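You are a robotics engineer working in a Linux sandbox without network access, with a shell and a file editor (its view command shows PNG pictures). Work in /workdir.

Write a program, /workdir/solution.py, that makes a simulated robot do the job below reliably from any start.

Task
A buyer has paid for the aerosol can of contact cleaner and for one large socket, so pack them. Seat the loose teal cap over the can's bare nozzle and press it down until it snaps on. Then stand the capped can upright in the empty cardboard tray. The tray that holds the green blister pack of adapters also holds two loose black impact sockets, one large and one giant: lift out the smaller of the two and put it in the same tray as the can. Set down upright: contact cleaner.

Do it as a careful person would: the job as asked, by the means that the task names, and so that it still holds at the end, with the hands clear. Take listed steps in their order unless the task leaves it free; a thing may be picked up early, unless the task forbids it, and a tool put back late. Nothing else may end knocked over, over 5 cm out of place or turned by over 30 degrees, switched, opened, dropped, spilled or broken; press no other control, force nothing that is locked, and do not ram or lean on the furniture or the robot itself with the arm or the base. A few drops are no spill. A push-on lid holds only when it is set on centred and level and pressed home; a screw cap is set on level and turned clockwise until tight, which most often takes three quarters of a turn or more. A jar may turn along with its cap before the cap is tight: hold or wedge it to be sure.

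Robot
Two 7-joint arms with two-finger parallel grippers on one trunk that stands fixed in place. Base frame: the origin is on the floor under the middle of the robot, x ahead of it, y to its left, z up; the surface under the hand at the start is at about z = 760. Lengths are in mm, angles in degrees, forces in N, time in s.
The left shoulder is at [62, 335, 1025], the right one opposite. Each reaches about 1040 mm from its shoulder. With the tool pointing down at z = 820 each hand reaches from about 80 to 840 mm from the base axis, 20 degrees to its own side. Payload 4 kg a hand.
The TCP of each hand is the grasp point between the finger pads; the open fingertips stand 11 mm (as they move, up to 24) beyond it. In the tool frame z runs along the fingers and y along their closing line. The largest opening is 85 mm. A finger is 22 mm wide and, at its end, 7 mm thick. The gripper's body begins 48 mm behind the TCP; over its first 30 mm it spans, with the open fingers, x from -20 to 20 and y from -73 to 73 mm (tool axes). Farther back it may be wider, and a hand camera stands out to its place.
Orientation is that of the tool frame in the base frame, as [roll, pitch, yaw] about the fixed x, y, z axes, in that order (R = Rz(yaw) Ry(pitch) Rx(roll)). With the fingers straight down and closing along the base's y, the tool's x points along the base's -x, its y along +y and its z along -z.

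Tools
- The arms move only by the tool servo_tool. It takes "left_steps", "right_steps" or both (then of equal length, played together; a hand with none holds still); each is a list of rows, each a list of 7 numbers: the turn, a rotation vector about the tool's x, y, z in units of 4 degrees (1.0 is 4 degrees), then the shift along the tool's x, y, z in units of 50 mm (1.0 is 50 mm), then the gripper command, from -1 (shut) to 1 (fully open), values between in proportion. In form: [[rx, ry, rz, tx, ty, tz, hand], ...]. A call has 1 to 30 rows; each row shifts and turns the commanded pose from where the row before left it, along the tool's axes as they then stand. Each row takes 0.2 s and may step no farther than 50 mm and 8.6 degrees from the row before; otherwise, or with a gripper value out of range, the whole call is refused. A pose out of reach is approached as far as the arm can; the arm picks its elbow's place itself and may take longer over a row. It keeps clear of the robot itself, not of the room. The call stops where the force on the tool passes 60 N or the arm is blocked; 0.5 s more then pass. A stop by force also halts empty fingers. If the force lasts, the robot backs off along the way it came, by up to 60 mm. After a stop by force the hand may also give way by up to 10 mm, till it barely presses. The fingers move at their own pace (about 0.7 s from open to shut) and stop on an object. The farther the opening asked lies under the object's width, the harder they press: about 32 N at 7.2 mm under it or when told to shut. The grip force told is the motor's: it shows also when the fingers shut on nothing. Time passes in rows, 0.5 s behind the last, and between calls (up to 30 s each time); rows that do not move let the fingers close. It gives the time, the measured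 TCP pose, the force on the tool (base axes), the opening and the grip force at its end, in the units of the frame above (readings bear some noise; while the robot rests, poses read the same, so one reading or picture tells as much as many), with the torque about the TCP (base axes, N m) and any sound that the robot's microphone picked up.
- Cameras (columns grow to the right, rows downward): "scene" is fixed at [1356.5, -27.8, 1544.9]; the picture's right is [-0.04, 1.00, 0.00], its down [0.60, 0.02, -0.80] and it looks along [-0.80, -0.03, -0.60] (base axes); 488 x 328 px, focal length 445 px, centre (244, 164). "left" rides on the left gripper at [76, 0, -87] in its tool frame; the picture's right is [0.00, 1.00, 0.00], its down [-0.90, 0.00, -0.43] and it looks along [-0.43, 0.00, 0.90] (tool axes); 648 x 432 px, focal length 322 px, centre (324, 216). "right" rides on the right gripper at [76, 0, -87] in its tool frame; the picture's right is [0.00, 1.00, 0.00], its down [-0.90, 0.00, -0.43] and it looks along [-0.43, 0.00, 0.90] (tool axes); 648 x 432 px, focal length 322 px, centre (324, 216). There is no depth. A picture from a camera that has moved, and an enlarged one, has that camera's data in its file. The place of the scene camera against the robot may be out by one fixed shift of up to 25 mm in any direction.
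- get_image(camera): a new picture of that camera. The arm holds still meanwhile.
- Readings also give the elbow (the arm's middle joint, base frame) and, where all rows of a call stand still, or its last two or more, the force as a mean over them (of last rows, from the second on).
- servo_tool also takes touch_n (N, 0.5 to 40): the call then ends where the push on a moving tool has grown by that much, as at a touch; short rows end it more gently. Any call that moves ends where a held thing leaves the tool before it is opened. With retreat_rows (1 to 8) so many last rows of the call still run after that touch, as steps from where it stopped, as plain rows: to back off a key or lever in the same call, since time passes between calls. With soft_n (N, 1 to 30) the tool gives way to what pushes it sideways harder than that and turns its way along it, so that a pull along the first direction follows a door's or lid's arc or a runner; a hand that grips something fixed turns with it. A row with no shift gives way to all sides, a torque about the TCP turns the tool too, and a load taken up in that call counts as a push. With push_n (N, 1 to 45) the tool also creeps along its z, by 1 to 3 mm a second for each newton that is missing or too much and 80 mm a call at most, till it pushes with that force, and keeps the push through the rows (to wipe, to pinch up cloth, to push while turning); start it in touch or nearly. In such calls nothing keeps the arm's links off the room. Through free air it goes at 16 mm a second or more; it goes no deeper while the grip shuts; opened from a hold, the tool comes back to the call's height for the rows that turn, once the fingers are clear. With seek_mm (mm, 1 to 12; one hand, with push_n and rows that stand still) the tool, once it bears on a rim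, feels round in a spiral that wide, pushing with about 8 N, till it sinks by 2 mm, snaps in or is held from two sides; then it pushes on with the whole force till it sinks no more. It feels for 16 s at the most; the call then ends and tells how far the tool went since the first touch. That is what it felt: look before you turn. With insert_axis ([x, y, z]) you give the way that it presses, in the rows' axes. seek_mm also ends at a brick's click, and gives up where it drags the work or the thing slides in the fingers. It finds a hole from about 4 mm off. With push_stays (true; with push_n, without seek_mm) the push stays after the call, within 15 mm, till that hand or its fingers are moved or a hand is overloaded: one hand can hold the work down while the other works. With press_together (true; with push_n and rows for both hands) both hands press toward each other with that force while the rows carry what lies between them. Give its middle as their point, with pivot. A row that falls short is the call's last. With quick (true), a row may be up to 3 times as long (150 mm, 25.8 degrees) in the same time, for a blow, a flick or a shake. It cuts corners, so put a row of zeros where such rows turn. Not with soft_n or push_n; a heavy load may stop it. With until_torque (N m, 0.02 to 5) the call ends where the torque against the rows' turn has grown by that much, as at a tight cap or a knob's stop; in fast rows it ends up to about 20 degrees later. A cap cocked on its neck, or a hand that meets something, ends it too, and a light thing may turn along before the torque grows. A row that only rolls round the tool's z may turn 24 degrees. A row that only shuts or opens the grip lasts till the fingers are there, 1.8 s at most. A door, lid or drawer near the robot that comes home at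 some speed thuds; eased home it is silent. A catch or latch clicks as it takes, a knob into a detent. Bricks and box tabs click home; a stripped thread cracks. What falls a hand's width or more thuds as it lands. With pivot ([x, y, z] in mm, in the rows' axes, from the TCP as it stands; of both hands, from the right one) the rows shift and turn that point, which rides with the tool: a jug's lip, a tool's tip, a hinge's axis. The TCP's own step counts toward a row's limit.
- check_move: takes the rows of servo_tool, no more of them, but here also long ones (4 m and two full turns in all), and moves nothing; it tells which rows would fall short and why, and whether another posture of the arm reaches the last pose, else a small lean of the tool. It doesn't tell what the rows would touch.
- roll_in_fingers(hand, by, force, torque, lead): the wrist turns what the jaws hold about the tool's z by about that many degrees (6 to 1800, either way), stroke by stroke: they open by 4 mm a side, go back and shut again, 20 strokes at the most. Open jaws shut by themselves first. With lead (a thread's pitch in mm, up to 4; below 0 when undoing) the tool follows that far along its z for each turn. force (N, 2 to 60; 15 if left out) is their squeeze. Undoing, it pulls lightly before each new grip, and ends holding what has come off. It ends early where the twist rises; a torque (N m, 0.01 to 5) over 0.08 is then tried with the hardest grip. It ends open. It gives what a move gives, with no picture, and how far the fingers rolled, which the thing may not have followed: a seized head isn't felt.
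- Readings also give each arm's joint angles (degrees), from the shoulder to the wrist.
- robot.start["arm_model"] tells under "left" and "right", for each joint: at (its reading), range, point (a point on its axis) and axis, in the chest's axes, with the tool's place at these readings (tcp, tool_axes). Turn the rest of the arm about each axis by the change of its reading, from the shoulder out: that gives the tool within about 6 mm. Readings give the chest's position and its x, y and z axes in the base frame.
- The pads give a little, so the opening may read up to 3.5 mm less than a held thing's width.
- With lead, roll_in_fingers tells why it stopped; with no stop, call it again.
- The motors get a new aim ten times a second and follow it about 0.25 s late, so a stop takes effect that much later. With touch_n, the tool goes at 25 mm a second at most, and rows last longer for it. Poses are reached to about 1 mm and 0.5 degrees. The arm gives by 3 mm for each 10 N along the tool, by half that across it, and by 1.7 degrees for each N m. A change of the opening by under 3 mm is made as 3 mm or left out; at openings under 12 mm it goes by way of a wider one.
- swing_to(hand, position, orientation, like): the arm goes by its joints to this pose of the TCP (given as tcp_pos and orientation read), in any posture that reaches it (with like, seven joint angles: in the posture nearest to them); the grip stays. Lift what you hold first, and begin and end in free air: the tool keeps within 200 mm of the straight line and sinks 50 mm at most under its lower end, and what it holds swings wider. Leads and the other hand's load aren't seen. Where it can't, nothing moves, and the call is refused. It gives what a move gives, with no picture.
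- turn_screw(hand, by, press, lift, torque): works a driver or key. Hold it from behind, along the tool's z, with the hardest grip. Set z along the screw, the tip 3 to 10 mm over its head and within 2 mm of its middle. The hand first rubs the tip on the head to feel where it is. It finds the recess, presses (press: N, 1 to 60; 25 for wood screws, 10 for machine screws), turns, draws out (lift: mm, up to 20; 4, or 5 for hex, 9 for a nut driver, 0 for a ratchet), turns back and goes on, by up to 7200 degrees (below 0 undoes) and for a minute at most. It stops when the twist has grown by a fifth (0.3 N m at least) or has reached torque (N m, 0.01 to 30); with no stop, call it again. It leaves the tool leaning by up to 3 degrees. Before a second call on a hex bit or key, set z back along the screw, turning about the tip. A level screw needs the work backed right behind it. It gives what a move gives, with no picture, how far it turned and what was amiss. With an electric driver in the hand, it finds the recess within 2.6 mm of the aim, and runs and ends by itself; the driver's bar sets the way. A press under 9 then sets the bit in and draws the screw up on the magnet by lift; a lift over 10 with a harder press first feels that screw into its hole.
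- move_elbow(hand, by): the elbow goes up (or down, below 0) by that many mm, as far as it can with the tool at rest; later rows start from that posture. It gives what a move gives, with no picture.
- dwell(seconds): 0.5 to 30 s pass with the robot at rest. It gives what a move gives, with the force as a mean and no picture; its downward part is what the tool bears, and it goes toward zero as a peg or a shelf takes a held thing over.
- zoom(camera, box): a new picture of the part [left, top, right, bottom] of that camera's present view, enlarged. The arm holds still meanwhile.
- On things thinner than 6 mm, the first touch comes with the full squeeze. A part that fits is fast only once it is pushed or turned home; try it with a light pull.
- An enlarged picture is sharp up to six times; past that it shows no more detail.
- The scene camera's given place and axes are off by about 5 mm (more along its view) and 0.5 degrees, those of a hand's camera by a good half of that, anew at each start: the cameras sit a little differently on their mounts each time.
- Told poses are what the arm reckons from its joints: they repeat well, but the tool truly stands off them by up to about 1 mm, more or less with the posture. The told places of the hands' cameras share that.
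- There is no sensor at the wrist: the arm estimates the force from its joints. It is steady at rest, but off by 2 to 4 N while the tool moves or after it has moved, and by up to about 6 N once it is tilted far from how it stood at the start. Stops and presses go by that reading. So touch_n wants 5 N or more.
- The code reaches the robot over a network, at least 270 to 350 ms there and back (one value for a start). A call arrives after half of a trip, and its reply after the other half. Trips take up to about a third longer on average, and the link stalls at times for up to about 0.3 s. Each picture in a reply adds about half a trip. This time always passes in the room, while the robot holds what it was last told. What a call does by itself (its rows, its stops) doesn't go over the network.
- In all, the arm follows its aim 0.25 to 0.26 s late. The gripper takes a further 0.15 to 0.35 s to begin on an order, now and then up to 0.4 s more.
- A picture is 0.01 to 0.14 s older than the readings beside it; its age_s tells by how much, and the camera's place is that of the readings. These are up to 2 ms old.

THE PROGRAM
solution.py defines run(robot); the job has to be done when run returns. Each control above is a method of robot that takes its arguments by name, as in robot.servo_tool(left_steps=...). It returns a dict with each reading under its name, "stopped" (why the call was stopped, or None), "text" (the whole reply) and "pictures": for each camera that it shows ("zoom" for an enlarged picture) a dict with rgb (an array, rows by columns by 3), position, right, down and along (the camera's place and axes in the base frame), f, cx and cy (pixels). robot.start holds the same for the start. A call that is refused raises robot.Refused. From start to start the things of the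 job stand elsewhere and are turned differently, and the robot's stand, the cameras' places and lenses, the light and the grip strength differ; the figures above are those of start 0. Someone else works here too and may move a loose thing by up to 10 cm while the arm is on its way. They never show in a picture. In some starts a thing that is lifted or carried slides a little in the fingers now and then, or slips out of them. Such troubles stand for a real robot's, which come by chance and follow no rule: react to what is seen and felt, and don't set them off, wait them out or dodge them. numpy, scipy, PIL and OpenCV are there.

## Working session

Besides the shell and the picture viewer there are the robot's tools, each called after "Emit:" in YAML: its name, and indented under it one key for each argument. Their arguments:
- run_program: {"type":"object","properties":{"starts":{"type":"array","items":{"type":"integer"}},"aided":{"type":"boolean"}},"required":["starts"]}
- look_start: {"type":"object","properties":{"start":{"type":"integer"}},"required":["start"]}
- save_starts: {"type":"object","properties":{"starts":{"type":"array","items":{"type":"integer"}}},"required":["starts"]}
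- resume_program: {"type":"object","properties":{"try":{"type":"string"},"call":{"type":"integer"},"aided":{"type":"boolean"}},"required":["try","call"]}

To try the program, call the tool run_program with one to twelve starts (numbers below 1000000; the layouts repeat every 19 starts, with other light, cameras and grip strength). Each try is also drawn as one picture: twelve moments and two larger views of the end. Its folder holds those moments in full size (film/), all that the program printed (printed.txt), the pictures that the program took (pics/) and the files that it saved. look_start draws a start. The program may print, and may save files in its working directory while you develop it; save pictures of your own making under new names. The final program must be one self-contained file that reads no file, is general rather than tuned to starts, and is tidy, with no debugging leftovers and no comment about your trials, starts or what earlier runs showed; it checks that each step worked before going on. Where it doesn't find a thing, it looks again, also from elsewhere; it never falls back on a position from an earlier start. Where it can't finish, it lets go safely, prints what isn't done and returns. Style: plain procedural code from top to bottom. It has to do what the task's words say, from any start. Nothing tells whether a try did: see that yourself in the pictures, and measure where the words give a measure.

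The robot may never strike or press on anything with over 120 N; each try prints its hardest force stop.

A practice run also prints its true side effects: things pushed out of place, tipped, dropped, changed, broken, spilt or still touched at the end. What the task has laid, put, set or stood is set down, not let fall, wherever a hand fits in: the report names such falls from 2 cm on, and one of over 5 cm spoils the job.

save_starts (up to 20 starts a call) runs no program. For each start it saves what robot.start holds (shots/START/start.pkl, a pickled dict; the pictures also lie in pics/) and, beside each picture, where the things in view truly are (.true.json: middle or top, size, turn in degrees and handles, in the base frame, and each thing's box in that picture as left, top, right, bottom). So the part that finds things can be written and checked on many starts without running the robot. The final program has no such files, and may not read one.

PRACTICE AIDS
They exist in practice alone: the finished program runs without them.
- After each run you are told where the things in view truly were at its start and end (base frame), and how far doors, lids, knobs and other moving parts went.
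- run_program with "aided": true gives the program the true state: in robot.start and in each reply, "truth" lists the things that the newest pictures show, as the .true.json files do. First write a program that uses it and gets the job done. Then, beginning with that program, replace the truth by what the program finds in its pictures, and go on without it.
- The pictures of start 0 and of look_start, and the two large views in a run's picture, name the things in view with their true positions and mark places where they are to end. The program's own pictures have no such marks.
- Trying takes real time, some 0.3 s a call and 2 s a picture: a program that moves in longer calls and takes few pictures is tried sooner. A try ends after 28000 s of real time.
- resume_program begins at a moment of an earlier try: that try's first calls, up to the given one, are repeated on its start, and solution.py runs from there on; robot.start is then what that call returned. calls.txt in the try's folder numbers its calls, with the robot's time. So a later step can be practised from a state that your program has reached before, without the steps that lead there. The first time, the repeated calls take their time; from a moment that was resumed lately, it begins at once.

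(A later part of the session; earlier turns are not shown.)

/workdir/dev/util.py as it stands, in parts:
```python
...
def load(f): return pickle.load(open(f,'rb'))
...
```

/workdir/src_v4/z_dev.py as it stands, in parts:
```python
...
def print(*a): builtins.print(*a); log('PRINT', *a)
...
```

```bash
cd /workdir && sed -n 420,905p final_v1.py
```

```text
    scores = np.array(scores)
    while scores.max() > 0.6:
        way, place = np.unravel_index(scores.argmax(), scores.shape)
        pose = np.r_[at_height(spots[place], floor + SOCKET_HEIGHT / 2), yaws[way], 0]
        pose, _ = fit_outline(pic, "dark", DRIVE_HOLE_SHAPE, pose, [0, 1, 3], (3,))
        pose, support = fit_outline(pic, "dark", DRIVE_HOLE_SHAPE, pose, [0, 1, 3], (2,))
        if support > 0.8 and stands_free(pic, ground, pose) and filled(pic, "black", SOCKET_SHAPE, pose) > 0.4:
            return pose
        scores[:, apart(spots, spots[place]) < 25] = 0
    return None


def best_fit(pic, layer, shape, guesses):
    """The pose that the outline confirms best after starting from each guess, and that support."""
    fits = [fit_outline(pic, layer, shape, guess, [0, 1, 3] if guess[4] else [0, 1], (16, 8, 4, 2, 1))
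            for guess in guesses]
    return max(fits, key=lambda fit: fit[1])


def resting_poses(place, floor, kind):
    """A round thing at that place: on its end, and on its side in every direction."""
    return ([np.r_[at_height(place, floor + kind["foot"]), 0, 0]]
            + [np.r_[at_height(place, floor + kind["width"] / 2), yaw, 90] for yaw in range(0, 180, 30)])


def find_fallen_cap(pic):
    """The cap on the bench, whichever way up, or None. Upside down it shows its dark inner wall."""
    for middle, area in blobs(pic, "teal", 200)[:4]:
        place = on_plane(pic, middle, TABLE + 30)
        if 2000 < area / pixels_per_mm(pic, place) ** 2 < 7500:
            pose, support = best_fit(pic, "teal", CAP_SHAPE, resting_poses(place, TABLE, CAP))
            if support > 0.55 and filled(pic, "teal", CAP_SHAPE, pose) > 0.8:
                wall, inner = (np.median(seen(pic, "light", pose[:3] + circles((r, CAP["foot"])))) for r in (27.5, 15))
                return np.r_[pose[:4], 180] if wall < 0.8 * inner and not pose[4] else pose
    return None


def find_fallen_can(pic):
    """The capped can on its side, or None. A teal band follows the cap and a black one marks the foot."""
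    across = CAN_RADIUS * np.array([[0, -0.6, 0.8], [0, 0, 1], [0, 0.6, 0.8]])
    cap, band, foot, beyond = (np.vstack([across + [x, 0, 0] for x in xs])
                               for xs in ([-18, 0, 18], [-37], [-145, -139], [34, -168]))
    flanks = lattice([-142], [-44, 44], [10])

    def best_pose(spots, yaws):
        def share(layer, points):
            return np.array([seen(pic, layer, spots[:, None] + points @ turn(yaw).T).mean(1) for yaw in yaws])

        score = (share("teal", cap) + share("teal", band) / 2 - share("teal", beyond)
                 + share("black", foot) - share("black", beyond) - share("black", flanks) / 2)
        ways, places = np.nonzero(score > score.max() - 0.02)
        return np.r_[spots[places].mean(0), yaws[ways[len(ways) // 2]], 90], score.max()

    for middle, _ in blobs(pic, "teal", 200)[:3]:
        spots = disc_around(on_plane(pic, middle, TABLE + CAN_RADIUS), 28, 4, TABLE + CAN_RADIUS)
        pose, _ = best_pose(spots, np.arange(0, 360, 4))
        pose, support = fit_outline(pic, "teal", CAP_SHAPE, pose, [0, 1], (10, 6, 3))
        pose, score = best_pose(pose[None, :3], pose[3] + np.arange(-12, 13))
        if score > 1.6 and support > 0.5 and filled(pic, "teal", CAP_SHAPE, pose) > 0.85:
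            return pose
    return None


def find_fallen_socket(pic, near, reach, ground):
    """A lone black thing of the large socket's size on that ground, lying or upside down, or None."""
    floor = TABLE if ground == "bench" else TRAY_FLOOR
    spots = disc_around(near, reach, 6, floor + 30)
    body, around = spots[:, None] + circles((8, 0), (22, 0), count=8), spots[:, None] + circles((52, 0), count=16)
    score = seen(pic, "black", body).mean(1) - seen(pic, "black", around, 0.5).mean(1)
    score[light_ground(pic, ground, around) < 0.3] = 0
    for _ in range(3):
        if score.max() < 0.45:
            break
        place = spots[(apart(spots, spots[score.argmax()]) < 50) & (score > score.max() - 0.2)].mean(0)
        pose, support = best_fit(pic, "shade", SOCKET_SHAPE, resting_poses(place, floor, SOCKET))
        if support > 0.55 and filled(pic, "black", SOCKET_SHAPE, pose) > 0.65:
            return pose if pose[4] else np.r_[pose[:4], 180]
        score[apart(spots, place) < 45] = 0
    return None


# ---------------------------------------------------------------- moving the arms

def call(control, **arguments):
    """Runs a control and notes its readings. A snap is the cap going home, a pop its coming loose."""
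    reply = control(**arguments)
    state["reading"] = {**state["reading"], **reply}
    heard = str(reply.get("heard"))
    state["snapped"] = (state["snapped"] or "snap" in heard) and "pop" not in heard
    return reply


def tcp(hand):
    return np.array(state["reading"][hand + "_tcp_pos"], float)


def axes_of(hand):
    return Rotation.from_euler("xyz", state["reading"][hand + "_orientation"], degrees=True).as_matrix()


def gap_of(hand):
    return state["reading"][hand + "_finger_gap"]


def attitude(hand):
    """The hand's yaw, within half a turn of the way the arm points, and its tilt."""
    axes, ahead = axes_of(hand), heading(hand, tcp(hand))
    yaw = ahead + wrap(np.degrees(np.arctan2(axes[0, 1], -axes[1, 1])) - ahead)
    return yaw, np.degrees(np.arctan2(axes[:, 2] @ unit(yaw), -axes[2, 2]))


def take(hand):
    """A new picture from the hand's camera, with its layers."""
    pic = dict(call(state["robot"].get_image, camera=hand)["pictures"][hand])
    for key in ("position", "right", "down", "along"):
        pic[key] = np.asarray(pic[key], float)
    pic["position"] = pic["position"] + state["mount"][hand] @ [pic["right"], pic["down"], pic["along"]]
    return add_layers(pic, hand, tcp(hand), axes_of(hand), gap_of(hand))


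def play(hand, rows, **options):
    """Runs the rows; tells whether they ended at a touch."""
    rows = [[float(v) for v in row] + [state["grip"][hand] / (OPEN / 2) - 1] for row in rows]
    for first in range(0, len(rows), 30):
        stopped = call(state["robot"].servo_tool, **{hand + "_steps": rows[first:first + 30]}, **options)["stopped"]
        if stopped and "left the tool" in stopped:
            state["home"][hand] = None
            raise Missed("the held thing slipped out")
        if stopped and "touch_n" not in options:
            raise Missed("the %s arm was stopped" % hand)
        if stopped:
            return True
    return False


def rows_to(hand, target, yaw, tilt, step):
    """Rows along a straight line on which yaw and tilt change evenly."""
    (yaw0, tilt0), axes, way = attitude(hand), axes_of(hand), target - tcp(hand)
    count = int(np.ceil(max(np.linalg.norm(way) / step, np.hypot(yaw - yaw0, tilt - tilt0) / 7.5, 1)))
    rows = []
    for share in np.arange(1, count + 1) / count:
        ahead = tool_axes(yaw0 + share * (yaw - yaw0), tilt0 + share * (tilt - tilt0))
        twist = np.degrees(Rotation.from_matrix(axes.T @ ahead).as_rotvec())
        rows.append([*(twist / 4), *(axes.T @ way / count / 50)])
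        axes = ahead
    return rows


def move(hand, target, yaw=None, tilt=None, step=40):
    """Goes straight to a pose; without yaw and tilt the hand keeps its attitude."""
    if yaw is None:
        yaw, tilt = attitude(hand)
    for _ in range(3):
        play(hand, rows_to(hand, target, yaw, tilt, step))
        if np.linalg.norm(tcp(hand) - target) < 2:
            return
    if np.linalg.norm(tcp(hand) - target) > 8:
        raise Missed("the %s hand can't reach its aim" % hand)


def rise(hand, height=TRAVEL_HEIGHT):
    if tcp(hand)[2] < height - 5:
        move(hand, within_reach(hand, at_height(tcp(hand), height), *attitude(hand)))


def swing(hand, position, yaw, tilt):
    """Goes high up and then by the joints to a high pose, with the elbow over the arm."""
    rise(hand, SWING_HEIGHT)
    wrist = position - WRIST_BEHIND_TCP * tool_axes(yaw, tilt)[:, 2]
    ahead, aside = (1 if hand == "right" else -1) * np.array([heading(hand, wrist), wrap(yaw - heading(hand, wrist))])
    bend = [aside, -70, 0] if tilt == SIDE_TILT else [0, 60, aside]
    orientation = Rotation.from_matrix(tool_axes(yaw, tilt)).as_euler("xyz", degrees=True)
    for higher in (0, 0, 20, 40):
        try:
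            reply = call(state["robot"].swing_to, hand=hand, position=[float(v) for v in position + [0, 0, higher]],
                         orientation=[float(v) for v in orientation],
                         like=[float(v) for v in (ahead, 20, 0, 100, *bend)])
        except state["robot"].Refused:
            continue
        if reply["stopped"]:
            raise Stuck("the %s arm was stopped" % hand)
        return
    raise Missed("the %s arm finds no way" % hand)


def travel(hand, target, yaw, tilt):
    """Goes up clear of everything on the bench and then over to a high pose."""
    joints = state["reading"][hand + "_joint angles"]
    if joints[5] < 0 or abs(joints[2]) > 70:
        upright = heading(hand, target), LOOK_TILT
        swing(hand, within_reach(hand, at_height(target, LOOKOUT_HEIGHT), *upright), *upright)
    rise(hand)
    move(hand, target, yaw, tilt)


def feel_to(hand, target, force, step=3):
    """Moves the hand until it touches with that force; tells whether it did."""
    return play(hand, rows_to(hand, target, *attitude(hand), step), touch_n=force)


def feel_down(hand, lowest, force, step=3):
    return feel_to(hand, at_height(tcp(hand), lowest), force, step)


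def grip(hand, opening):
    if state["grip"][hand] != opening:
        state["grip"][hand] = opening
        play(hand, [[0] * 6])


def close_on(hand, kind):
    """Grips a thing, checks its width and notes where it came from."""
    grip(hand, kind["grip"])
    state["handled"].add(kind["name"])
    if not max(kind["grip"] + 1, kind["width"] - 8) < gap_of(hand) < kind["width"] + 4:
        raise Missed("the fingers didn't get hold of the " + kind["name"])
    state["home"][hand] = (tcp(hand), *attitude(hand))


def check_held(hand):
    if gap_of(hand) < state["grip"][hand] + 1:
        state["home"][hand] = None
        raise Missed("the held thing slipped out")


def lower(hand, z):
    """Lowers a held thing until it stands, with the TCP at about z or higher.

    A touch higher up counts once two more pushes have got no farther.
    """
    heights = [np.inf]
    for _ in range(8):
        heights.append(tcp(hand)[2])
        if not feel_down(hand, z - 14, 6, step=5 if heights[-1] > z + 100 else 3):
            raise Missed("nothing bears the held thing there")
        if tcp(hand)[2] < z + 4 or heights[-2] - tcp(hand)[2] < 4:
            break
    check_held(hand)


def release(hand):
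    grip(hand, OPEN)
    state["home"][hand] = None


def set_down(hand, z):
    lower(hand, z)
    if tcp(hand)[2] > z + 30:
        raise Missed("the held thing came down on something")
    release(hand)


def carry(hand, aim, yaw, lift, can=None):
    """Lifts a held thing, high over the can if that is in the way, and sets it down with the TCP at aim."""
    start, (yaw0, tilt) = tcp(hand), attitude(hand)
    height = aim[2] + lift
    for share in np.linspace(0.2, 0.9, 8) if can is not None else ():
        place = at_height(start + share * (aim - start), aim[2] + lift)
        if min(room_beside_can(can, place, yaw0 + share * (yaw - yaw0), tilt), apart(place, can) - 66) < 5:
            height = aim[2] + 200
    move(hand, at_height(start, height), step=25)
    check_held(hand)
    move(hand, at_height(aim, height), yaw, tilt)
    check_held(hand)
    set_down(hand, aim[2])


def withdraw(hand):
    """Takes the open hand away along its fingers and then up."""
    if tcp(hand)[2] < TRAVEL_HEIGHT - 5:
        play(hand, rows_to(hand, tcp(hand) - 70 * axes_of(hand)[:, 2], *attitude(hand), 10))
        rise(hand)


def let_go(hand):
    """Puts back whatever the hand still holds and takes the hand clear.

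    Should the way back fail, the next call sets the thing down where it is.
    """
    if state["home"][hand] is not None:
        place, yaw, tilt = state["home"][hand]
        if yaw is not None and apart(tcp(hand), place) > 10:
            state["home"][hand] = (place, None, None)
            rise(hand)
            move(hand, at_height(place, TRAVEL_HEIGHT), yaw, tilt)
        lower(hand, TABLE + 10)
        release(hand)
    grip(hand, OPEN if gap_of(hand) < 70 else state["grip"][hand])
    withdraw(hand)


# ---------------------------------------------------------------- looking and picking

WATCH_POSE = (np.array([600.0, 110.0, 1120.0]), -85.0, 55.0)
PARK_POSE = (np.array([450.0, -500.0, 1050.0]), -20.0, 10.0)
LOOKOUTS = {"right": [(500, -280), (700, -300), (560, -130), (520, -480)],
            "left": [(560, 300), (680, 300), (500, 450), (560, 150)]}


def look_from(hand, lookout):
    pose = heading(hand, lookout), LOOK_TILT
    travel(hand, within_reach(hand, at_height(lookout, LOOKOUT_HEIGHT), *pose), *pose)
    return take(hand)


def search(hand, find):
    """Looks for a thing from one lookout after another; for the right hand the left one helps."""
    for lookout in LOOKOUTS[hand]:
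        for camera in ("right", "left") if hand == "right" else ("left",):
            found = find(look_from(hand, lookout) if camera == hand else take(camera))
            if found is not None and sum(apart(found, place) < 30 for place in state["false sightings"]) < 2:
                return found
    return None


def must_find(hand, name, find):
    found = search(hand, find)
    if found is None:
        state["vain searches"] += 1
        raise (Missed if state["vain searches"] < 3 else Stuck)("%s isn't to be seen" % name)
    return found


def overhead(hand, find, place, aside=0.0):
    """The thing's pose and picture from straight above it, with the hand turned that far aside."""
    for _ in range(4):
        yaw = heading(hand, place) + aside
        position = at_height(place, max(TRAVEL_HEIGHT, place[2] + 130)) - 32 * unit(yaw)
        travel(hand, within_reach(hand, position, yaw, LOOK_TILT), yaw, LOOK_TILT)
        pic = take(hand)
        found = find(pic, place)
        if found is None:
            break
        if apart(found, place) < 20:
            return found, pic
        place = found
    state["false sightings"].append(place)
    raise Missed("the thing isn't where it was seen")


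def sight(hand, find, place):
    """Like overhead; the first time, two turned looks also tell how the camera sits on its mount."""
    if hand in state["mount known"]:
        return overhead(hand, find, place)
    state["mount"][hand] = np.zeros(3)
    first, one = overhead(hand, find, place, 50)
    second, other = overhead(hand, find, first, -50)
    lever = np.c_[one["right"] - other["right"], one["down"] - other["down"]]
    shift = np.linalg.solve(lever[:2], (second - first)[:2])
    if np.linalg.norm(shift) < 15:
        place = first[:3] + shift @ [one["right"], one["down"]]
        state["mount"][hand] = np.r_[shift, 0]
        found, pic = overhead(hand, find, at_height(place, first[2]))
        if apart(found, place) < 2.5:
            state["mount known"].add(hand)
            return found, pic
    raise Missed("the thing moved while it was being measured")


def blocked_yaws(thing):
    """The yaws at which the fingers couldn't get down beside the thing where it is now."""
    return [yaw for place, yaw in state["blocked"] if apart(place, thing) < 15]


def roomiest_yaw(hand, kind, pic, thing, position, tilt, can):
    """The yaw at which the open fingers find the most room beside a thing."""
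    fingers = lattice([-11, 11], np.array([-1, 1]) * (kind["open"] / 2 + 11), [0])
    knuckles = lattice([-14, 14], np.array([-1, 1]) * (kind["open"] / 2 + 34), [-40])
    body = np.vstack([fingers, fingers - [0, 0, 30], knuckles, knuckles * [1, 0.8, 1]])
    ahead = heading(hand, position)
    aside = wrap(thing[3] - ahead + np.arange(0, 360, kind["period"] if thing[4] == 90 else 5))
    yaws = ahead + aside[np.abs(aside) <= 115]
    bodies = np.array([body @ tool_axes(yaw, tilt).T + position for yaw in yaws])
    own = placed(kind["outline"] * [1.25, 1.25, 1.1], thing)
    room = np.maximum(*(room_on(pic, ground, bodies, own).min(1) for ground in ("bench", "brown")))
    score = np.minimum(room, 15) - 0.02 * np.abs(yaws - ahead)
    for k, yaw in enumerate(yaws):
        if can is not None:
            score[k] = min(score[k], room_beside_can(can, position, yaw, tilt) - 10)
        if state["tray"] is not None and outside_tray(state["tray"], position) < 0:
            score[k] = min(score[k], -max(outside_tray(state["tray"], point) for point in bodies[k, :8]))
        if wrist_reach(hand, at_height(position, TRAVEL_HEIGHT), yaw, tilt) > WRIST_REACH:
            score[k] -= 200
        score[k] -= sum(30 for tried in blocked_yaws(thing) if abs(wrap(2 * (yaw - tried))) < 50)
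    return yaws[score.argmax()]


def still_there(pic, kind, find, thing):
    if thing[4]:
        return kind is CAN or filled(pic, kind["layer"], kind["shape"], thing) > 0.7
    found = find(pic, thing)
    return found is not None and apart(found, thing) < 6


def pick_from_above(hand, kind, find, thing, pic, tilt, can=None):
    """Lowers the fingers round a thing, after a last look that it is still there, and grips it."""
    position = thing[:3] - kind["middle"] * unit(thing[3]) + [0, 0, 15 if kind is SOCKET and not thing[4] else 7]
    yaw = roomiest_yaw(hand, kind, pic, thing, position, tilt, can)
    grip(hand, kind["open"])
    travel(hand, at_height(position, TRAVEL_HEIGHT), yaw, tilt)
    move(hand, position + [0, 0, 70])
    if not still_there(take(hand), kind, find, thing):
        raise Missed("the %s isn't where it was seen" % kind["name"])
    if feel_down(hand, position[2], 9, step=5) and tcp(hand)[2] > position[2] + 6:
        state["blocked"].append((thing, yaw))
        if kind is not SOCKET or tcp(hand)[2] > thing[2] + 24:
            raise Missed("the fingers came down on something")
    close_on(hand, kind)


# ---------------------------------------------------------------- righting what has fallen over

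def room_to_tip(pic, spots, yaw, edge, own, can):
    """The right hand's room for tipping a thing at each spot towards yaw, over an edge that far ahead."""
    room = np.full(len(spots), np.inf)
    for offset, tilt in (([0, 0, 30], TIP_TILT), ((edge + 30) * unit(yaw) + [0, 0, edge], TIP_TILT - 90)):
        footprint = at_height(offset, 0) + circles((35, 0), count=8)
        body = np.vstack([GRIPPER_SHAPE @ tool_axes(yaw, tilt).T + offset, footprint])
        low = body[body[:, 2] < 70] * [1, 1, 0]
        room = np.minimum(room, room_on(pic, "bench", spots[:, None] + low, own).min(1))
        if can is not None:
            room = np.minimum(room, apart(spots[:, None] + body, can).min(1) - CAN_RADIUS - 10)
        high = spots + at_height(offset - 70 * tool_axes(yaw, tilt)[:, 2], TRAVEL_HEIGHT - TABLE)
        aside = np.abs(wrap(yaw - heading("right", spots.T)))
        room[(wrist_reach("right", high, yaw, tilt) > WRIST_REACH) | (np.abs(aside - 85) > 32)] = -np.inf
    return room


def tip_over(kind, thing, yaw, edge):
    """Grips a thing and rolls it a quarter turn towards yaw, over an edge that far ahead."""
    yaw = wrap(yaw)
    ready = thing[:3] - 70 * tool_axes(yaw, TIP_TILT)[:, 2]
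    travel("right", at_height(ready, TRAVEL_HEIGHT), yaw, TIP_TILT)
    move("right", ready)
    if feel_to("right", thing[:3], 9, step=5) and np.linalg.norm(tcp("right") - thing[:3]) > 8:
        raise Missed("the fingers came down on something")
    close_on("right", kind)
    state["home"]["right"] = None
    pivot = axes_of("right").T @ (at_height(thing[:3] + edge * unit(yaw), TABLE) - tcp("right"))
    play("right", [[0, -7.5 / 4, 0, 0, 0, 0]] * 12, pivot=[float(v) for v in pivot])
    set_down("right", TABLE + edge)


def right_up(kind, find, thing, can=None):
    """One step towards standing a fallen thing up: a quarter turn, or a move to where there is room for it.

    Which end of a lying cap or socket is its top is known only if it was upside down before.
    """
    bench = look_from("right", (state["nearest x"] - 70, np.clip(thing[1], -480, -330)))
    thing, pic = overhead("right", find, thing)
    if not thing[4]:
        return
    laid, state["laid"] = state["laid"], None
    ends_known = kind is CAN or (thing[4] == 90 and laid is not None and apart(laid, thing) < 60)
    if ends_known and kind is not CAN:
        thing[3] = laid[3] + wrap(2 * (thing[3] - laid[3])) / 2
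    edge = kind["foot"] if thing[4] == 90 else kind["width"] / 2
    own = placed(kind["outline"] * [1.4, 1.4, 1.1], thing)
    yaws = thing[3] + 180 + np.arange(0, 360, 360 if ends_known else 180 if thing[4] == 90 else 10)
    rooms = [room_to_tip(bench, at_height(thing, TABLE)[None], yaw, edge, own, can)[0] for yaw in yaws]
    if max(rooms) > 8:
        yaw = yaws[np.argmax(rooms)]
        tip_over(kind, thing, yaw, edge)
        state["laid"] = np.r_[thing[:3] + 2 * edge * unit(yaw), yaw + 180] if thing[4] == 180 else None
        return
    spots = lattice(state["nearest x"] + np.arange(-10, 160, 10), np.arange(-660, -100, 10), [TABLE])
    yaws = np.array([-105, -90, -75, 60, 75, 90])
    twists = wrap(yaws + 180 - thing[3]) if ends_known else wrap(2 * (yaws - thing[3])) / 2
    rooms = np.array([room_to_tip(bench, spots, yaw, edge, own, can) for yaw in yaws])
    merit = np.minimum(rooms, 45) - 0.02 * apart(spots, thing) - 0.05 * np.abs(twists)[:, None]
    way, place = np.unravel_index(merit.argmax(), merit.shape)
    if rooms[way, place] < 10:
        raise Missed("there is no room to stand the %s up" % kind["name"])
    pick_from_above("right", kind, find, thing, pic, least_tilt("right", thing, 45), can)
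    aim = at_height(spots[place] + kind["middle"] * unit(yaws[way]), tcp("right")[2])
    aside = wrap(attitude("right")[0] + twists[way] - heading("right", aim))
    free = room_on(bench, "bench", np.linspace(at_height(tcp("right"), TABLE), at_height(aim, TABLE), 12), own)
    carry("right", aim, heading("right", aim) + (aside if ends_known else wrap(2 * aside) / 2),
          20 if free.min() > 40 + kind["middle"] else 72, can)
    state["laid"] = np.r_[aim, yaws[way] + 180] if ends_known else None


# ---------------------------------------------------------------- capping the can

def cap_on_bench(pic, near=None):
    return find_cap(pic, TABLE)
```

```bash
cd /workdir && sed -n 905,1313p final_v1.py
```

```text
    return find_cap(pic, TABLE)


def cap_on_can(pic, near=None):
    cap = find_cap(pic, TABLE + SEAT_HEIGHT)
    in_tray = cap is not None and state["tray"] is not None and outside_tray(state["tray"], cap) < 0
    return find_cap(pic, TRAY_FLOOR + SEAT_HEIGHT) if in_tray else cap


def cap_anywhere(pic, near=None):
    cap = cap_on_can(pic)
    if cap is None:
        cap = find_fallen_cap(pic) if "cap" in state["handled"] else cap_on_bench(pic)
    return cap


def gauge_camera(pic, cap):
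    """The cap's apparent size tells how far the right camera sits along its view from its given place."""
    sized, _ = fit_outline(pic, "teal", CAP_SHAPE, cap, [0, 1, 2], (6, 3))
    state["mount"]["right"][2] += np.clip(sized[2] - cap[2], -10, 10)


def cap_in_hand(pic, shape, offset):
    """The cap's pose in the right hand, given its offset from the TCP when it was gripped."""
    yaw = attitude("right")[0]
    pose = find_close_cap(pic, shape, np.r_[tcp("right") + turn(yaw) @ offset, yaw, 0])
    if pose is None:
        check_held("right")
        raise Missed("the held thing isn't seen in the fingers")
    return pose


def line_up_cap(offset, can):
    """Brings the held cap level over the nozzle; returns how far its middle is above the TCP."""
    for _ in range(6):
        yaw = heading("right", can)
        rise("right")
        move("right", at_height(can, TRAVEL_HEIGHT + 10) - 62 * unit(yaw), yaw, 0, step=25)
        pic = take("right")
        cap = cap_in_hand(pic, SQUEEZED_CAP_SHAPE, offset)
        valve = find_valve(pic, can)
        if valve is None or apart(valve, can) > 20:
            can = find_bare_can(take("left")) if valve is None else valve
            if can is None:
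                break
            continue
        pitch = cap[4] if abs(cap[4]) > 7 else 0.0
        lever = turn(yaw, -pitch) @ turn(yaw).T @ (cap[:3] - tcp("right"))
        move("right", at_height(valve, TABLE + CAN_HEIGHT + 12 + CAP_HEIGHT / 2) - lever, yaw, pitch, step=20)
        can = find_bare_can(take("left"))
        if can is None or apart(can, valve) < 20:
            return lever[2]
    raise Missed("the can isn't where it was seen")


def press_cap_home(above_tcp):
    """Seats the held cap with a light touch, then grips harder and presses.

    The press is short, since fingertips that slide down past the cap's rim would pull it off again.
    """
    seated = TABLE + SEAT_HEIGHT + CAP_HEIGHT / 2 - above_tcp
    if not feel_down("right", seated - 16, 7) or tcp("right")[2] > seated + 12:
        raise Missed("the cap doesn't sit down on the can")
    state["home"]["right"] = None
    if not state["snapped"]:
        grip("right", 55)
        feel_down("right", tcp("right")[2] - 13, 26, step=2)
    release("right")


def press_with_fingertips(cap):
    """Presses on the middle of a cap that sits on the can. One that then lies right down is home."""
    yaw, tilt = heading("right", cap), least_tilt("right", cap)
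    on_top = cap[:3] + [0, 0, CAP["foot"]] - 23 * tool_axes(yaw, tilt)[:, 2]
    grip("right", 14)
    travel("right", on_top + [0, 0, 30], yaw, tilt)
    if feel_down("right", on_top[2] - 20, 30, step=2) and abs(tcp("right")[2] - on_top[2]) < 5:
        state["snapped"] = True
    move("right", on_top + [0, 0, 30])


def cap_the_can():
    """Tells whether the cap has snapped on."""
    cap, pic = sight("right", cap_anywhere, must_find("right", "the cap", cap_anywhere))
    if "cap" not in state["handled"]:
        state["nearest x"] = cap[0]
        gauge_camera(pic, cap)
    if cap[2] > TABLE + SEAT_HEIGHT:
        press_with_fingertips(cap)
        return state["snapped"]
    can = find_bare_can(take("left"))
    if can is None:
        can = must_find("right", "the can", find_bare_can)
    if cap[4]:
        right_up(CAP, cap_anywhere, cap, can)
        return False
    pick_from_above("right", CAP, cap_on_bench, cap, pic, 0, can)
    press_cap_home(line_up_cap(np.array([0, 0, cap[2] - tcp("right")[2]]), can))
    return state["snapped"]


# ---------------------------------------------------------------- standing the can in the tray

def capped_can(pic, near=None):
    can = cap_on_can(pic)
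    return find_fallen_can(pic) if can is None else can


def empty_tray(pic):
    return find_tray(pic, (750, -300), 300, range(-90, 90, 15), 0.93)


def measure_tray():
    """The tray from straight above, where its outline merges with no other tray's."""
    first = state["tray"] is None
    seen_at = near = must_find("right", "the empty tray", empty_tray) if first else state["tray"]
    for _ in range(3):
        pic = look_from("right", near[:3] - 80 * unit(heading("right", near)))
        yaws = np.arange(-90, 90, 15) if first else near[3] + np.arange(-30, 31, 15)
        tray = find_tray(pic, near, 132, yaws, 0.9 if first else 0.7)
        if tray is None:
            break
        if apart(tray, near) < 25:
            state["tray"] = tray
            return tray
        near = tray
    if first:
        state["false sightings"].append(seen_at)
        raise Missed("the tray isn't where it was seen")
    return state["tray"]


def tray_now():
    """The tray as last measured, unless the watching left hand sees that it has been moved."""
    pic, last = take("left"), state["tray"]
    _, support = fit_outline(pic, "card", TRAY_SHAPE, last, [0, 1, 3], (8, 6))
    if support < 0.55:
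        tray = find_tray(pic, last, 132, last[3] + np.array([-15, 0, 15]), 0.55, max(0.55, support + 0.2))
        if tray is not None and apart(tray, last) > 20 and abs(tray[3] - last[3]) < 35:
            state["tray"] = tray
    return state["tray"]


def place_for_can(tray):
    """The middle of the tray's half that lies away from the right shoulder."""
    along = unit(tray[3])
    return tray[:3] + 55 * np.sign(along @ (tray[:3] - SHOULDER["right"])) * along


def side_yaw(place):
    """A yaw for holding the can from the side that leaves the wrist room to draw back."""
    ahead = heading("right", place)
    for yaw in ahead + np.arange(0, 95, 5):
        drawn_back = at_height(place, TABLE + 90) - 80 * tool_axes(yaw, SIDE_TILT)[:, 2]
        if wrist_reach("right", drawn_back, yaw, SIDE_TILT) > 310:
            break
    return yaw


def pick_up_can(can):
    """Grips the capped can round its body; returns the cap's offset from the TCP."""
    yaw = side_yaw(can)
    position = at_height(can, can[2] - 63) - 3 * unit(yaw)
    ready = position - 80 * tool_axes(yaw, SIDE_TILT)[:, 2]
    swing("right", at_height(ready, SWING_HEIGHT), yaw, SIDE_TILT)
    move("right", ready)
    found = find_close_cap(take("right"), CAP_AND_BAND_SHAPE, np.r_[can[:3], yaw, 0])
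    if found is None or np.any(np.abs(turn(yaw).T @ (found - can)[:3]) > [15, 7, 15]):
        raise Missed("the can isn't where it was seen")
    move("right", position, step=20)
    close_on("right", CAN)
    return turn(yaw).T @ (can[:3] - tcp("right"))


def carry_can(offset):
    """Takes the can just over the rim to its place in short stages, watching how it hangs, and sets it down.

    Tells whether the grip held all the way. A can that slides in the fingers is set down early, to be
    gripped afresh; its foot may have dragged, so the hand first goes back a little the way it came.
    """
    cap = cap_in_hand(take("right"), CAP_AND_BAND_SHAPE, offset)
    bias = cap[:3] - tcp("right") - turn(attitude("right")[0]) @ offset
    tray, here, landed = tray_now(), tcp("right"), False
    for stage in range(40):
        before, here, (yaw, tilt) = here, tcp("right"), attitude("right")
        lever = cap[:3] - bias - here
        depth, slid = CAN["foot"] - lever[2], offset[2] - lever[2] > 25
        aim = at_height(place_for_can(tray) - lever, TRAY_RIM + 15 + depth)
        way, outside = apart(aim, here), outside_tray(tray, here)
        if landed:
            if here[2] - depth > TRAY_FLOOR + 20:
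                raise Missed("the can came down on something")
            release("right")
            return not slid
        if slid and not -CAN_RADIUS - 15 < outside < CAN_RADIUS + 10:
            move("right", here + at_height(before - here, 0) * 18 / max(apart(before, here), 45))
            lower("right", (TRAY_FLOOR if outside < 0 else TABLE) + depth)
            landed = True
        elif stage > 0 and way < 12:
            lower("right", TRAY_FLOOR + depth)
            landed = True
        elif here[2] < aim[2] - 6:
            move("right", at_height(here, aim[2]), step=20)
        else:
            share = min(1, max(45, outside - CAN_RADIUS - 15) / way)
            upright = SIDE_TILT if abs(cap[4]) < 7 and abs(tilt - SIDE_TILT) < 3 else tilt + cap[4]
            move("right", at_height(here + share * (aim - here), aim[2]),
                 yaw + share * (side_yaw(aim) - yaw), np.clip(upright, 40, 85), step=30)
            tray = tray_now()
        cap = cap_in_hand(take("right"), CAP_AND_BAND_SHAPE, offset)
    raise Missed("the can doesn't get to the tray")


def pack_the_can():
    """Tells whether the can has been set down upright at its place in the tray."""
    measure_tray()
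    can, _ = sight("right", capped_can, must_find("right", "the capped can", capped_can))
    if can[4]:
        right_up(CAN, capped_can, can)
        return False
    if not carry_can(pick_up_can(can)):
        raise Missed("the can slid in the fingers")
    place = at_height(tcp("right"), can[2])
    withdraw("right")
    state["can"], _ = overhead("right", cap_on_can, place)
    return apart(state["can"], place_for_can(measure_tray())) < 40


# ---------------------------------------------------------------- fetching the socket

def any_socket(pic, near, reach, ground):
    socket = find_socket(pic, near, reach, ground)
    if socket is None and "socket" in state["handled"]:
        socket = find_fallen_socket(pic, near, reach, ground)
    return socket


def socket_by_pack(pic, near=None):
    if near is not None:
        return any_socket(pic, near, 110, "card")
    pack = find_pack(pic)
    return None if pack is None else any_socket(pic, pack, 240, "card")


def socket_passed_over(pic, near=None):
    """The socket on the bench on the right hand's side, or in the can's tray."""
    socket = any_socket(pic, *((np.array([560, -330]), 420) if near is None else (near, 110)), "bench")
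    if socket is None:
        socket = any_socket(pic, state["tray"], 190, "card")
        if socket is not None and (outside_tray(state["tray"], socket) > 0 or apart(socket, state["can"]) < 50):
            return None
    return socket


def free_if_hemmed_in(hand, socket, pic, ground):
    """Where the fingers can't get round the socket, their shut tips draw it out to where there is room."""
    if socket[4] or len(blocked_yaws(socket)) < 2:
        return
    state["blocked"].clear()
    spots = disc_around(socket, 45, 5, socket[2])
    way = spots[room_on(pic, ground, spots, placed(SOCKET_SHAPE * 1.25, socket)).argmax()] - socket[:3]
    yaw = heading(hand, socket) + wrap(4 * (socket[3] - heading(hand, socket))) / 4
    tilt = least_tilt(hand, socket, 45)
    on_top = socket[:3] + [0, 0, SOCKET["foot"]] - 24 * tool_axes(yaw, tilt)[:, 2]
    grip(hand, 0)
    travel(hand, at_height(on_top, TRAVEL_HEIGHT), yaw, tilt)
    move(hand, on_top + [0, 0, 20])
    feel_down(hand, on_top[2] - 15, 8)
    feel_to(hand, tcp(hand) + way, 20)
    rise(hand)
    raise Missed("the socket was hemmed in")


def handover_spot():
    """Bare bench that both hands reach, as far from its edge as may be."""
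    pic = look_from("right", LOOKOUTS["right"][0])
    spots = lattice(state["nearest x"] + np.arange(-15, 400, 5), np.arange(-400, 100, 5), [TABLE])
    spots = spots[apart(spots, SHOULDER["left"]) < 735]
    room = room_on(pic, "bench", spots)
    best = np.argmax(np.minimum(room, 65) + 0.15 * spots[:, 0])
    if room[best] < 45:
        raise Stuck("there is no bare bench to pass the socket over")
    return spots[best]


def socket_to_bench():
    """The left hand lifts the socket out and sets it down where the right one can take it."""
    if state["spot"] is None:
        state["spot"] = handover_spot()
    travel("right", *PARK_POSE)
    socket, pic = sight("left", socket_by_pack, must_find("left", "the large socket", socket_by_pack))
    state["lifted out"] = False
    free_if_hemmed_in("left", socket, pic, "brown")
    pick_from_above("left", SOCKET, socket_by_pack, socket, pic, 10)
    hold = tcp("left")[2] - TRAY_FLOOR
    move("left", at_height(tcp("left"), CLUTTER_TOP + 35 + hold), step=25)
    check_held("left")
    state["lifted out"] = True
    move("left", at_height(state["spot"], CLUTTER_TOP - 12 + hold), heading("left", state["spot"]), 10)
    check_held("left")
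    set_down("left", TABLE + hold)
    withdraw("left")


def place_for_socket(tray, can, hold, tilt):
    """The TCP's place in the tray, near the robot, that keeps the gripper well clear of the can."""
    spots = placed(lattice(np.arange(-80, 81, 20), np.arange(-40, 41, 20), [0]), tray)
    spots[:, 2] = TRAY_FLOOR + hold

    def merit(spot):
        yaw = heading("right", spot)
        room = min(room_beside_can(can, spot, yaw, tilt), apart(spot, can) - 63, 35)
        too_far = max(wrist_reach("right", spot + [0, 0, 70], yaw, tilt) - WRIST_REACH, 0)
        return room - 5 * too_far - 0.05 * apart(spot, SHOULDER["right"]) - 0.02 * apart(spot, tray)

    return max(spots, key=merit)


def socket_to_tray(socket):
    """Tells whether the right hand has set the socket down in the tray."""
    socket, pic = sight("right", socket_passed_over, socket)
    within = outside_tray(tray_now(), socket) < 0
    free_if_hemmed_in("right", socket, pic, "card" if within else "bench")
    if socket[4] and state["rightings left"]:
        state["rightings left"] -= 1
        right_up(SOCKET, socket_passed_over, socket, state["can"])
        return False
    aim = place_for_socket(state["tray"], state["can"], 43, 25)
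    tilt = max(least_tilt("right", aim), least_tilt("right", socket, 30))
    pick_from_above("right", SOCKET, socket_passed_over, socket, pic, tilt, state["can"])
    aim = place_for_socket(tray_now(), state["can"], tcp("right")[2] - socket[2] + SOCKET["foot"], tilt)
    carry("right", aim, heading("right", aim), 20 if within else TRAY_RIM + 18 - TRAY_FLOOR, state["can"])
    withdraw("right")
    socket, _ = overhead("right", socket_passed_over, at_height(aim, TRAY_FLOOR + SOCKET["foot"]))
    return not (socket[4] and state["rightings left"]) and outside_tray(state["tray"], socket) < -25


def pack_the_socket():
    """Once it is out of its tray, the socket is sought on the right hand's side first."""
    if state["lifted out"]:
        travel("left", *WATCH_POSE)
        socket = search("right", socket_passed_over)
        if socket is not None:
            return socket_to_tray(socket)
    socket_to_bench()
    return False


def check_the_tray():
    """A last look from above that the capped can still stands in the tray; if not, it is packed again."""
    state["done"].discard(pack_the_can)
    can, _ = sight("right", cap_on_can, state["can"])
    if outside_tray(measure_tray(), can) > -25:
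        return False
    state["done"].add(pack_the_can)
    return True


# ---------------------------------------------------------------- the job

STEPS = {cap_the_can: "snap the cap on", pack_the_can: "stand the can in the tray",
         pack_the_socket: "put the socket in the tray", check_the_tray: "check the tray"}


def steps_left():
    """A cap that has come loose is pressed home again, whatever else has been done."""
    return [step for step in STEPS if not (state["snapped"] if step is cap_the_can else step in state["done"])]


def begin(robot):
    state.update({"robot": robot, "reading": robot.start, "cast": {}, "mount known": set(),
                  "mount": {"left": np.zeros(3), "right": np.zeros(3)}, "grip": {"left": OPEN, "right": OPEN},
                  "home": {"left": None, "right": None}, "handled": set(), "blocked": [], "false sightings": [],
                  "vain searches": 0, "snapped": False, "nearest x": None, "tray": None, "can": None,
                  "spot": None, "lifted out": False, "laid": None, "rightings left": 14, "done": set()})


def work(mishaps):
    """Tries the first open step again and again, each time with clear hands and from a fresh look."""
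    for _ in range(TRIES):
        try:
            let_go("left")
            let_go("right")
            if not steps_left():
                return
            step = steps_left()[0]
            if step():
                state["done"].add(step)
        except mishaps as mishap:
            print("Trying again:", mishap)
    raise Stuck("it didn't work in %d tries" % TRIES)


def run(robot):
    begin(robot)
    mishaps = (Missed, robot.Refused, ValueError, cv2.error)
    try:
        swing("right", at_height(LOOKOUTS["right"][0], LOOKOUT_HEIGHT), 0, LOOK_TILT)
        swing("left", *WATCH_POSE)
        take("left")
        work(mishaps)
        print("Done: the capped can and the large socket stand in the tray.")
    except (Stuck, *mishaps) as trouble:
        for hand in SHOULDER:
            try:
                let_go(hand)
            except mishaps:
                print("The %s hand couldn't be cleared." % hand)
        print("Stopped: %s. Not done: %s." % (trouble, "; ".join(STEPS[step] for step in steps_left())))
```

```bash
cd /workdir && cat dev/lg.sh dev/ev.sh; ls runs | tail -20; for s in 1002 1005; do echo == $s; cat runs/034_start$s/printed.txt; sed -n 132,160p runs/034_start$s/calls.txt | cut -c1-220; done
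```

```text
#!/bin/bash
# compact log view: lg.sh run from to
grep -v "truth tray" runs/$1/log.txt | sed -e 's/\.0\b//g' -e 's/, / /g' -e 's/the force on the tool changed by as much as was asked.*the/TOUCH/' -e 's/; the commanded pose is now the//' | sed -n "${2:-1},${3:-9999}p" | cut -c1-190
#!/bin/bash
# events of runs: prints, stops and sounds
for d in "$@"; do echo "== $d"; grep -n "PRINT\|left the tool\|thud\|blocked\|Traceback\|passed\|^mount" $d/log.txt | sed -e 's/\.0\b//g' -e 's/, / /g' -e 's/J \[[^]]*\]//' -e 's/; the commanded pose is now the//' -e 's/  */ /g' | cut -c1-170; done
032_start517
032_start526
032_start528
032_start531
032_start533
033_start516
033_start520
034_start1000
034_start1001
034_start1002
034_start1003
034_start1004
034_start1005
034_start1006
034_start1007
034_start1008
034_start1009
035_start1002
035_start1005
035_start1006
== 1002
Trying again: the fingers didn't get hold of the socket
Done: the capped can and the large socket stand in the tray.
132 227.6 s servo_tool
133 227.9 s get_image
134 230.3 s servo_tool
135 233.8 s servo_tool
136 239.4 s servo_tool
137 240.9 s servo_tool
138 242.4 s servo_tool
139 244.5 s servo_tool
140 247.0 s servo_tool
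141 248.4 s servo_tool
142 250.1 s servo_tool
143 250.4 s get_image
144 253.4 s servo_tool
145 253.8 s get_image
146 256.3 s servo_tool
147 257.2 s servo_tool
148 257.5 s get_image
== 1005
Trying again: the fingers didn't get hold of the socket
Done: the capped can and the large socket stand in the tray.
132 231.4 s servo_tool
133 231.7 s get_image
134 235.7 s servo_tool
135 237.2 s servo_tool
136 237.5 s get_image
137 239.4 s servo_tool
138 242.6 s servo_tool
139 248.6 s servo_tool
140 251.0 s servo_tool
141 253.4 s servo_tool
142 254.9 s servo_tool
143 256.7 s servo_tool
144 257.1 s get_image
145 259.8 s servo_tool
146 260.1 s get_image
147 261.9 s servo_tool
148 262.3 s get_image
```

```bash
cd /workdir && ls runs/034_start1005/ runs/034_start1005/pics | tr '\n' ' '; echo; ls runs/034_start1002/pics | tr '\n' ' '
```

```text
runs/034_start1005/: calls.txt film film.png pics printed.txt solution.py  runs/034_start1005/pics: 000_left.json 000_left.png 000_right.json 000_right.png 000_scene.json 000_scene.png 004_left.json 004_left.png 007_right.json 007_right.png 009_right.json 009_right.png 012_right.json 012_right.png 014_right.json 014_right.png 015_left.json 015_left.png 019_right.json 019_right.png 026_right.json 026_right.png 028_left.json 028_left.png 038_right.json 038_right.png 041_right.json 041_right.png 044_right.json 044_right.png 046_right.json 046_right.png 051_right.json 051_right.png 055_right.json 055_right.png 056_left.json 056_left.png 058_right.json 058_right.png 061_left.json 061_left.png 062_right.json 062_right.png 064_left.json 064_left.png 065_right.json 065_right.png 067_left.json 067_left.png 069_right.json 069_right.png 072_left.json 072_left.png 073_right.json 073_right.png 076_left.json 076_left.png 077_right.json 077_right.png 079_left.json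 079_left.png 080_right.json 080_right.png 082_left.json 082_left.png 084_right.json 084_right.png 086_left.json 086_left.png 087_right.json 087_right.png 090_right.json 090_right.png 099_right.json 099_right.png 101_right.json 101_right.png 104_right.json 104_right.png 107_left.json 107_left.png 110_left.json 110_left.png 112_left.json 112_left.png 114_left.json 114_left.png 119_left.json 119_left.png 136_right.json 136_right.png 138_right.json 138_right.png 139_left.json 139_left.png 144_right.json 144_right.png 153_right.json 153_right.png 156_right.json 156_right.png 157_left.json 157_left.png 161_right.json 161_right.png 165_left.json 165_left.png 174_right.json 174_right.png 176_right.json 176_right.png 178_right.json 178_right.png 
000_left.json 000_left.png 000_right.json 000_right.png 000_scene.json 000_scene.png 004_left.json 004_left.png 007_right.json 007_right.png 009_right.json 009_right.png 012_right.json 012_right.png 014_right.json 014_right.png 015_left.json 015_left.png 019_right.json 019_right.png 026_right.json 026_right.png 028_left.json 028_left.png 038_right.json 038_right.png 041_right.json 041_right.png 044_right.json 044_right.png 046_right.json 046_right.png 051_right.json 051_right.png 055_right.json 055_right.png 056_left.json 056_left.png 058_right.json 058_right.png 060_left.json 060_left.png 062_right.json 062_right.png 064_left.json 064_left.png 065_right.json 065_right.png 067_left.json 067_left.png 068_right.json 068_right.png 071_left.json 071_left.png 072_right.json 072_right.png 074_left.json 074_left.png 075_right.json 075_right.png 078_left.json 078_left.png 079_right.json 079_right.png 081_left.json 081_left.png 082_right.json 082_right.png 085_left.json 085_left.png 086_right.json 086_right.png 089_right.json 089_right.png 098_right.json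 098_right.png 100_right.json 100_right.png 103_right.json 103_right.png 106_left.json 106_left.png 109_left.json 109_left.png 112_left.json 112_left.png 114_left.json 114_left.png 119_left.json 119_left.png 134_right.json 134_right.png 136_right.json 136_right.png 137_left.json 137_left.png 142_right.json 142_right.png 151_right.json 151_right.png 154_right.json 154_right.png 155_left.json 155_left.png 159_right.json 159_right.png 163_left.json 163_left.png 174_right.json 174_right.png 177_right.json 177_right.png 180_right.json 180_right.png 
```

```bash
cd /workdir && python -c "
from PIL import Image
import json
rows=[('1005',[138,144,153,156,161]),('1002',[136,142,151,154,159])]
W=Image.new('RGB',(648*3,432*4))
for r,(s,ns) in enumerate(rows):
  for k,n in enumerate(ns):
    W.paste(Image.open(f'runs/034_start{s}/pics/{n:03d}_right.png'),(648*(k%3),432*(2*r+k//3)))
    j=json.load(open(f'runs/034_start{s}/pics/{n:03d}_right.json'));print(s,n,j.get('position'),j.get('along'))
W.save('/tmp/a.png')
"; cat runs/034_start1005/calls.txt | sed -n 120,190p | tr '\n' ';'
```

```text
1005 138 [589.3, -173.6, 1096.6] [-0.0083, 0.0013, -1.0]
1005 144 [608.7, -100.9, 960.0] [-0.1068, -0.4194, -0.9015]
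1005 153 [532.6, -276.3, 1212.1] [-0.0088, 0.002, -1.0]
1005 156 [502.5, -189.7, 1096.2] [-0.0127, -0.007, -0.9999]
1005 161 [541.1, -256.6, 960.7] [-0.222, 0.3643, -0.9044]
1002 136 [595.7, -170.6, 1096.9] [-0.007, -0.0004, -1.0]
1002 142 [615.9, -96.8, 961.5] [-0.1113, -0.4223, -0.8997]
1002 151 [531.4, -276.1, 1213.1] [-0.0054, -0.0017, -1.0]
1002 154 [678.0, -163.3, 1097.4] [-0.0087, -0.002, -1.0]
1002 159 [682.0, -85.8, 959.9] [-0.0344, -0.4325, -0.9011]
120 211.7 s servo_tool;121 213.3 s servo_tool;122 215.6 s servo_tool;123 217.0 s servo_tool;124 218.0 s servo_tool;125 220.8 s servo_tool;126 221.1 s get_image;127 224.1 s servo_tool;128 224.4 s get_image;129 225.1 s get_image;130 226.9 s servo_tool;131 229.9 s servo_tool;132 231.4 s servo_tool;133 231.7 s get_image;134 235.7 s servo_tool;135 237.2 s servo_tool;136 237.5 s get_image;137 239.4 s servo_tool;138 242.6 s servo_tool;139 248.6 s servo_tool;140 251.0 s servo_tool;141 253.4 s servo_tool;142 254.9 s servo_tool;143 256.7 s servo_tool;144 257.1 s get_image;145 259.8 s servo_tool;146 260.1 s get_image;147 261.9 s servo_tool;148 262.3 s get_image;
```

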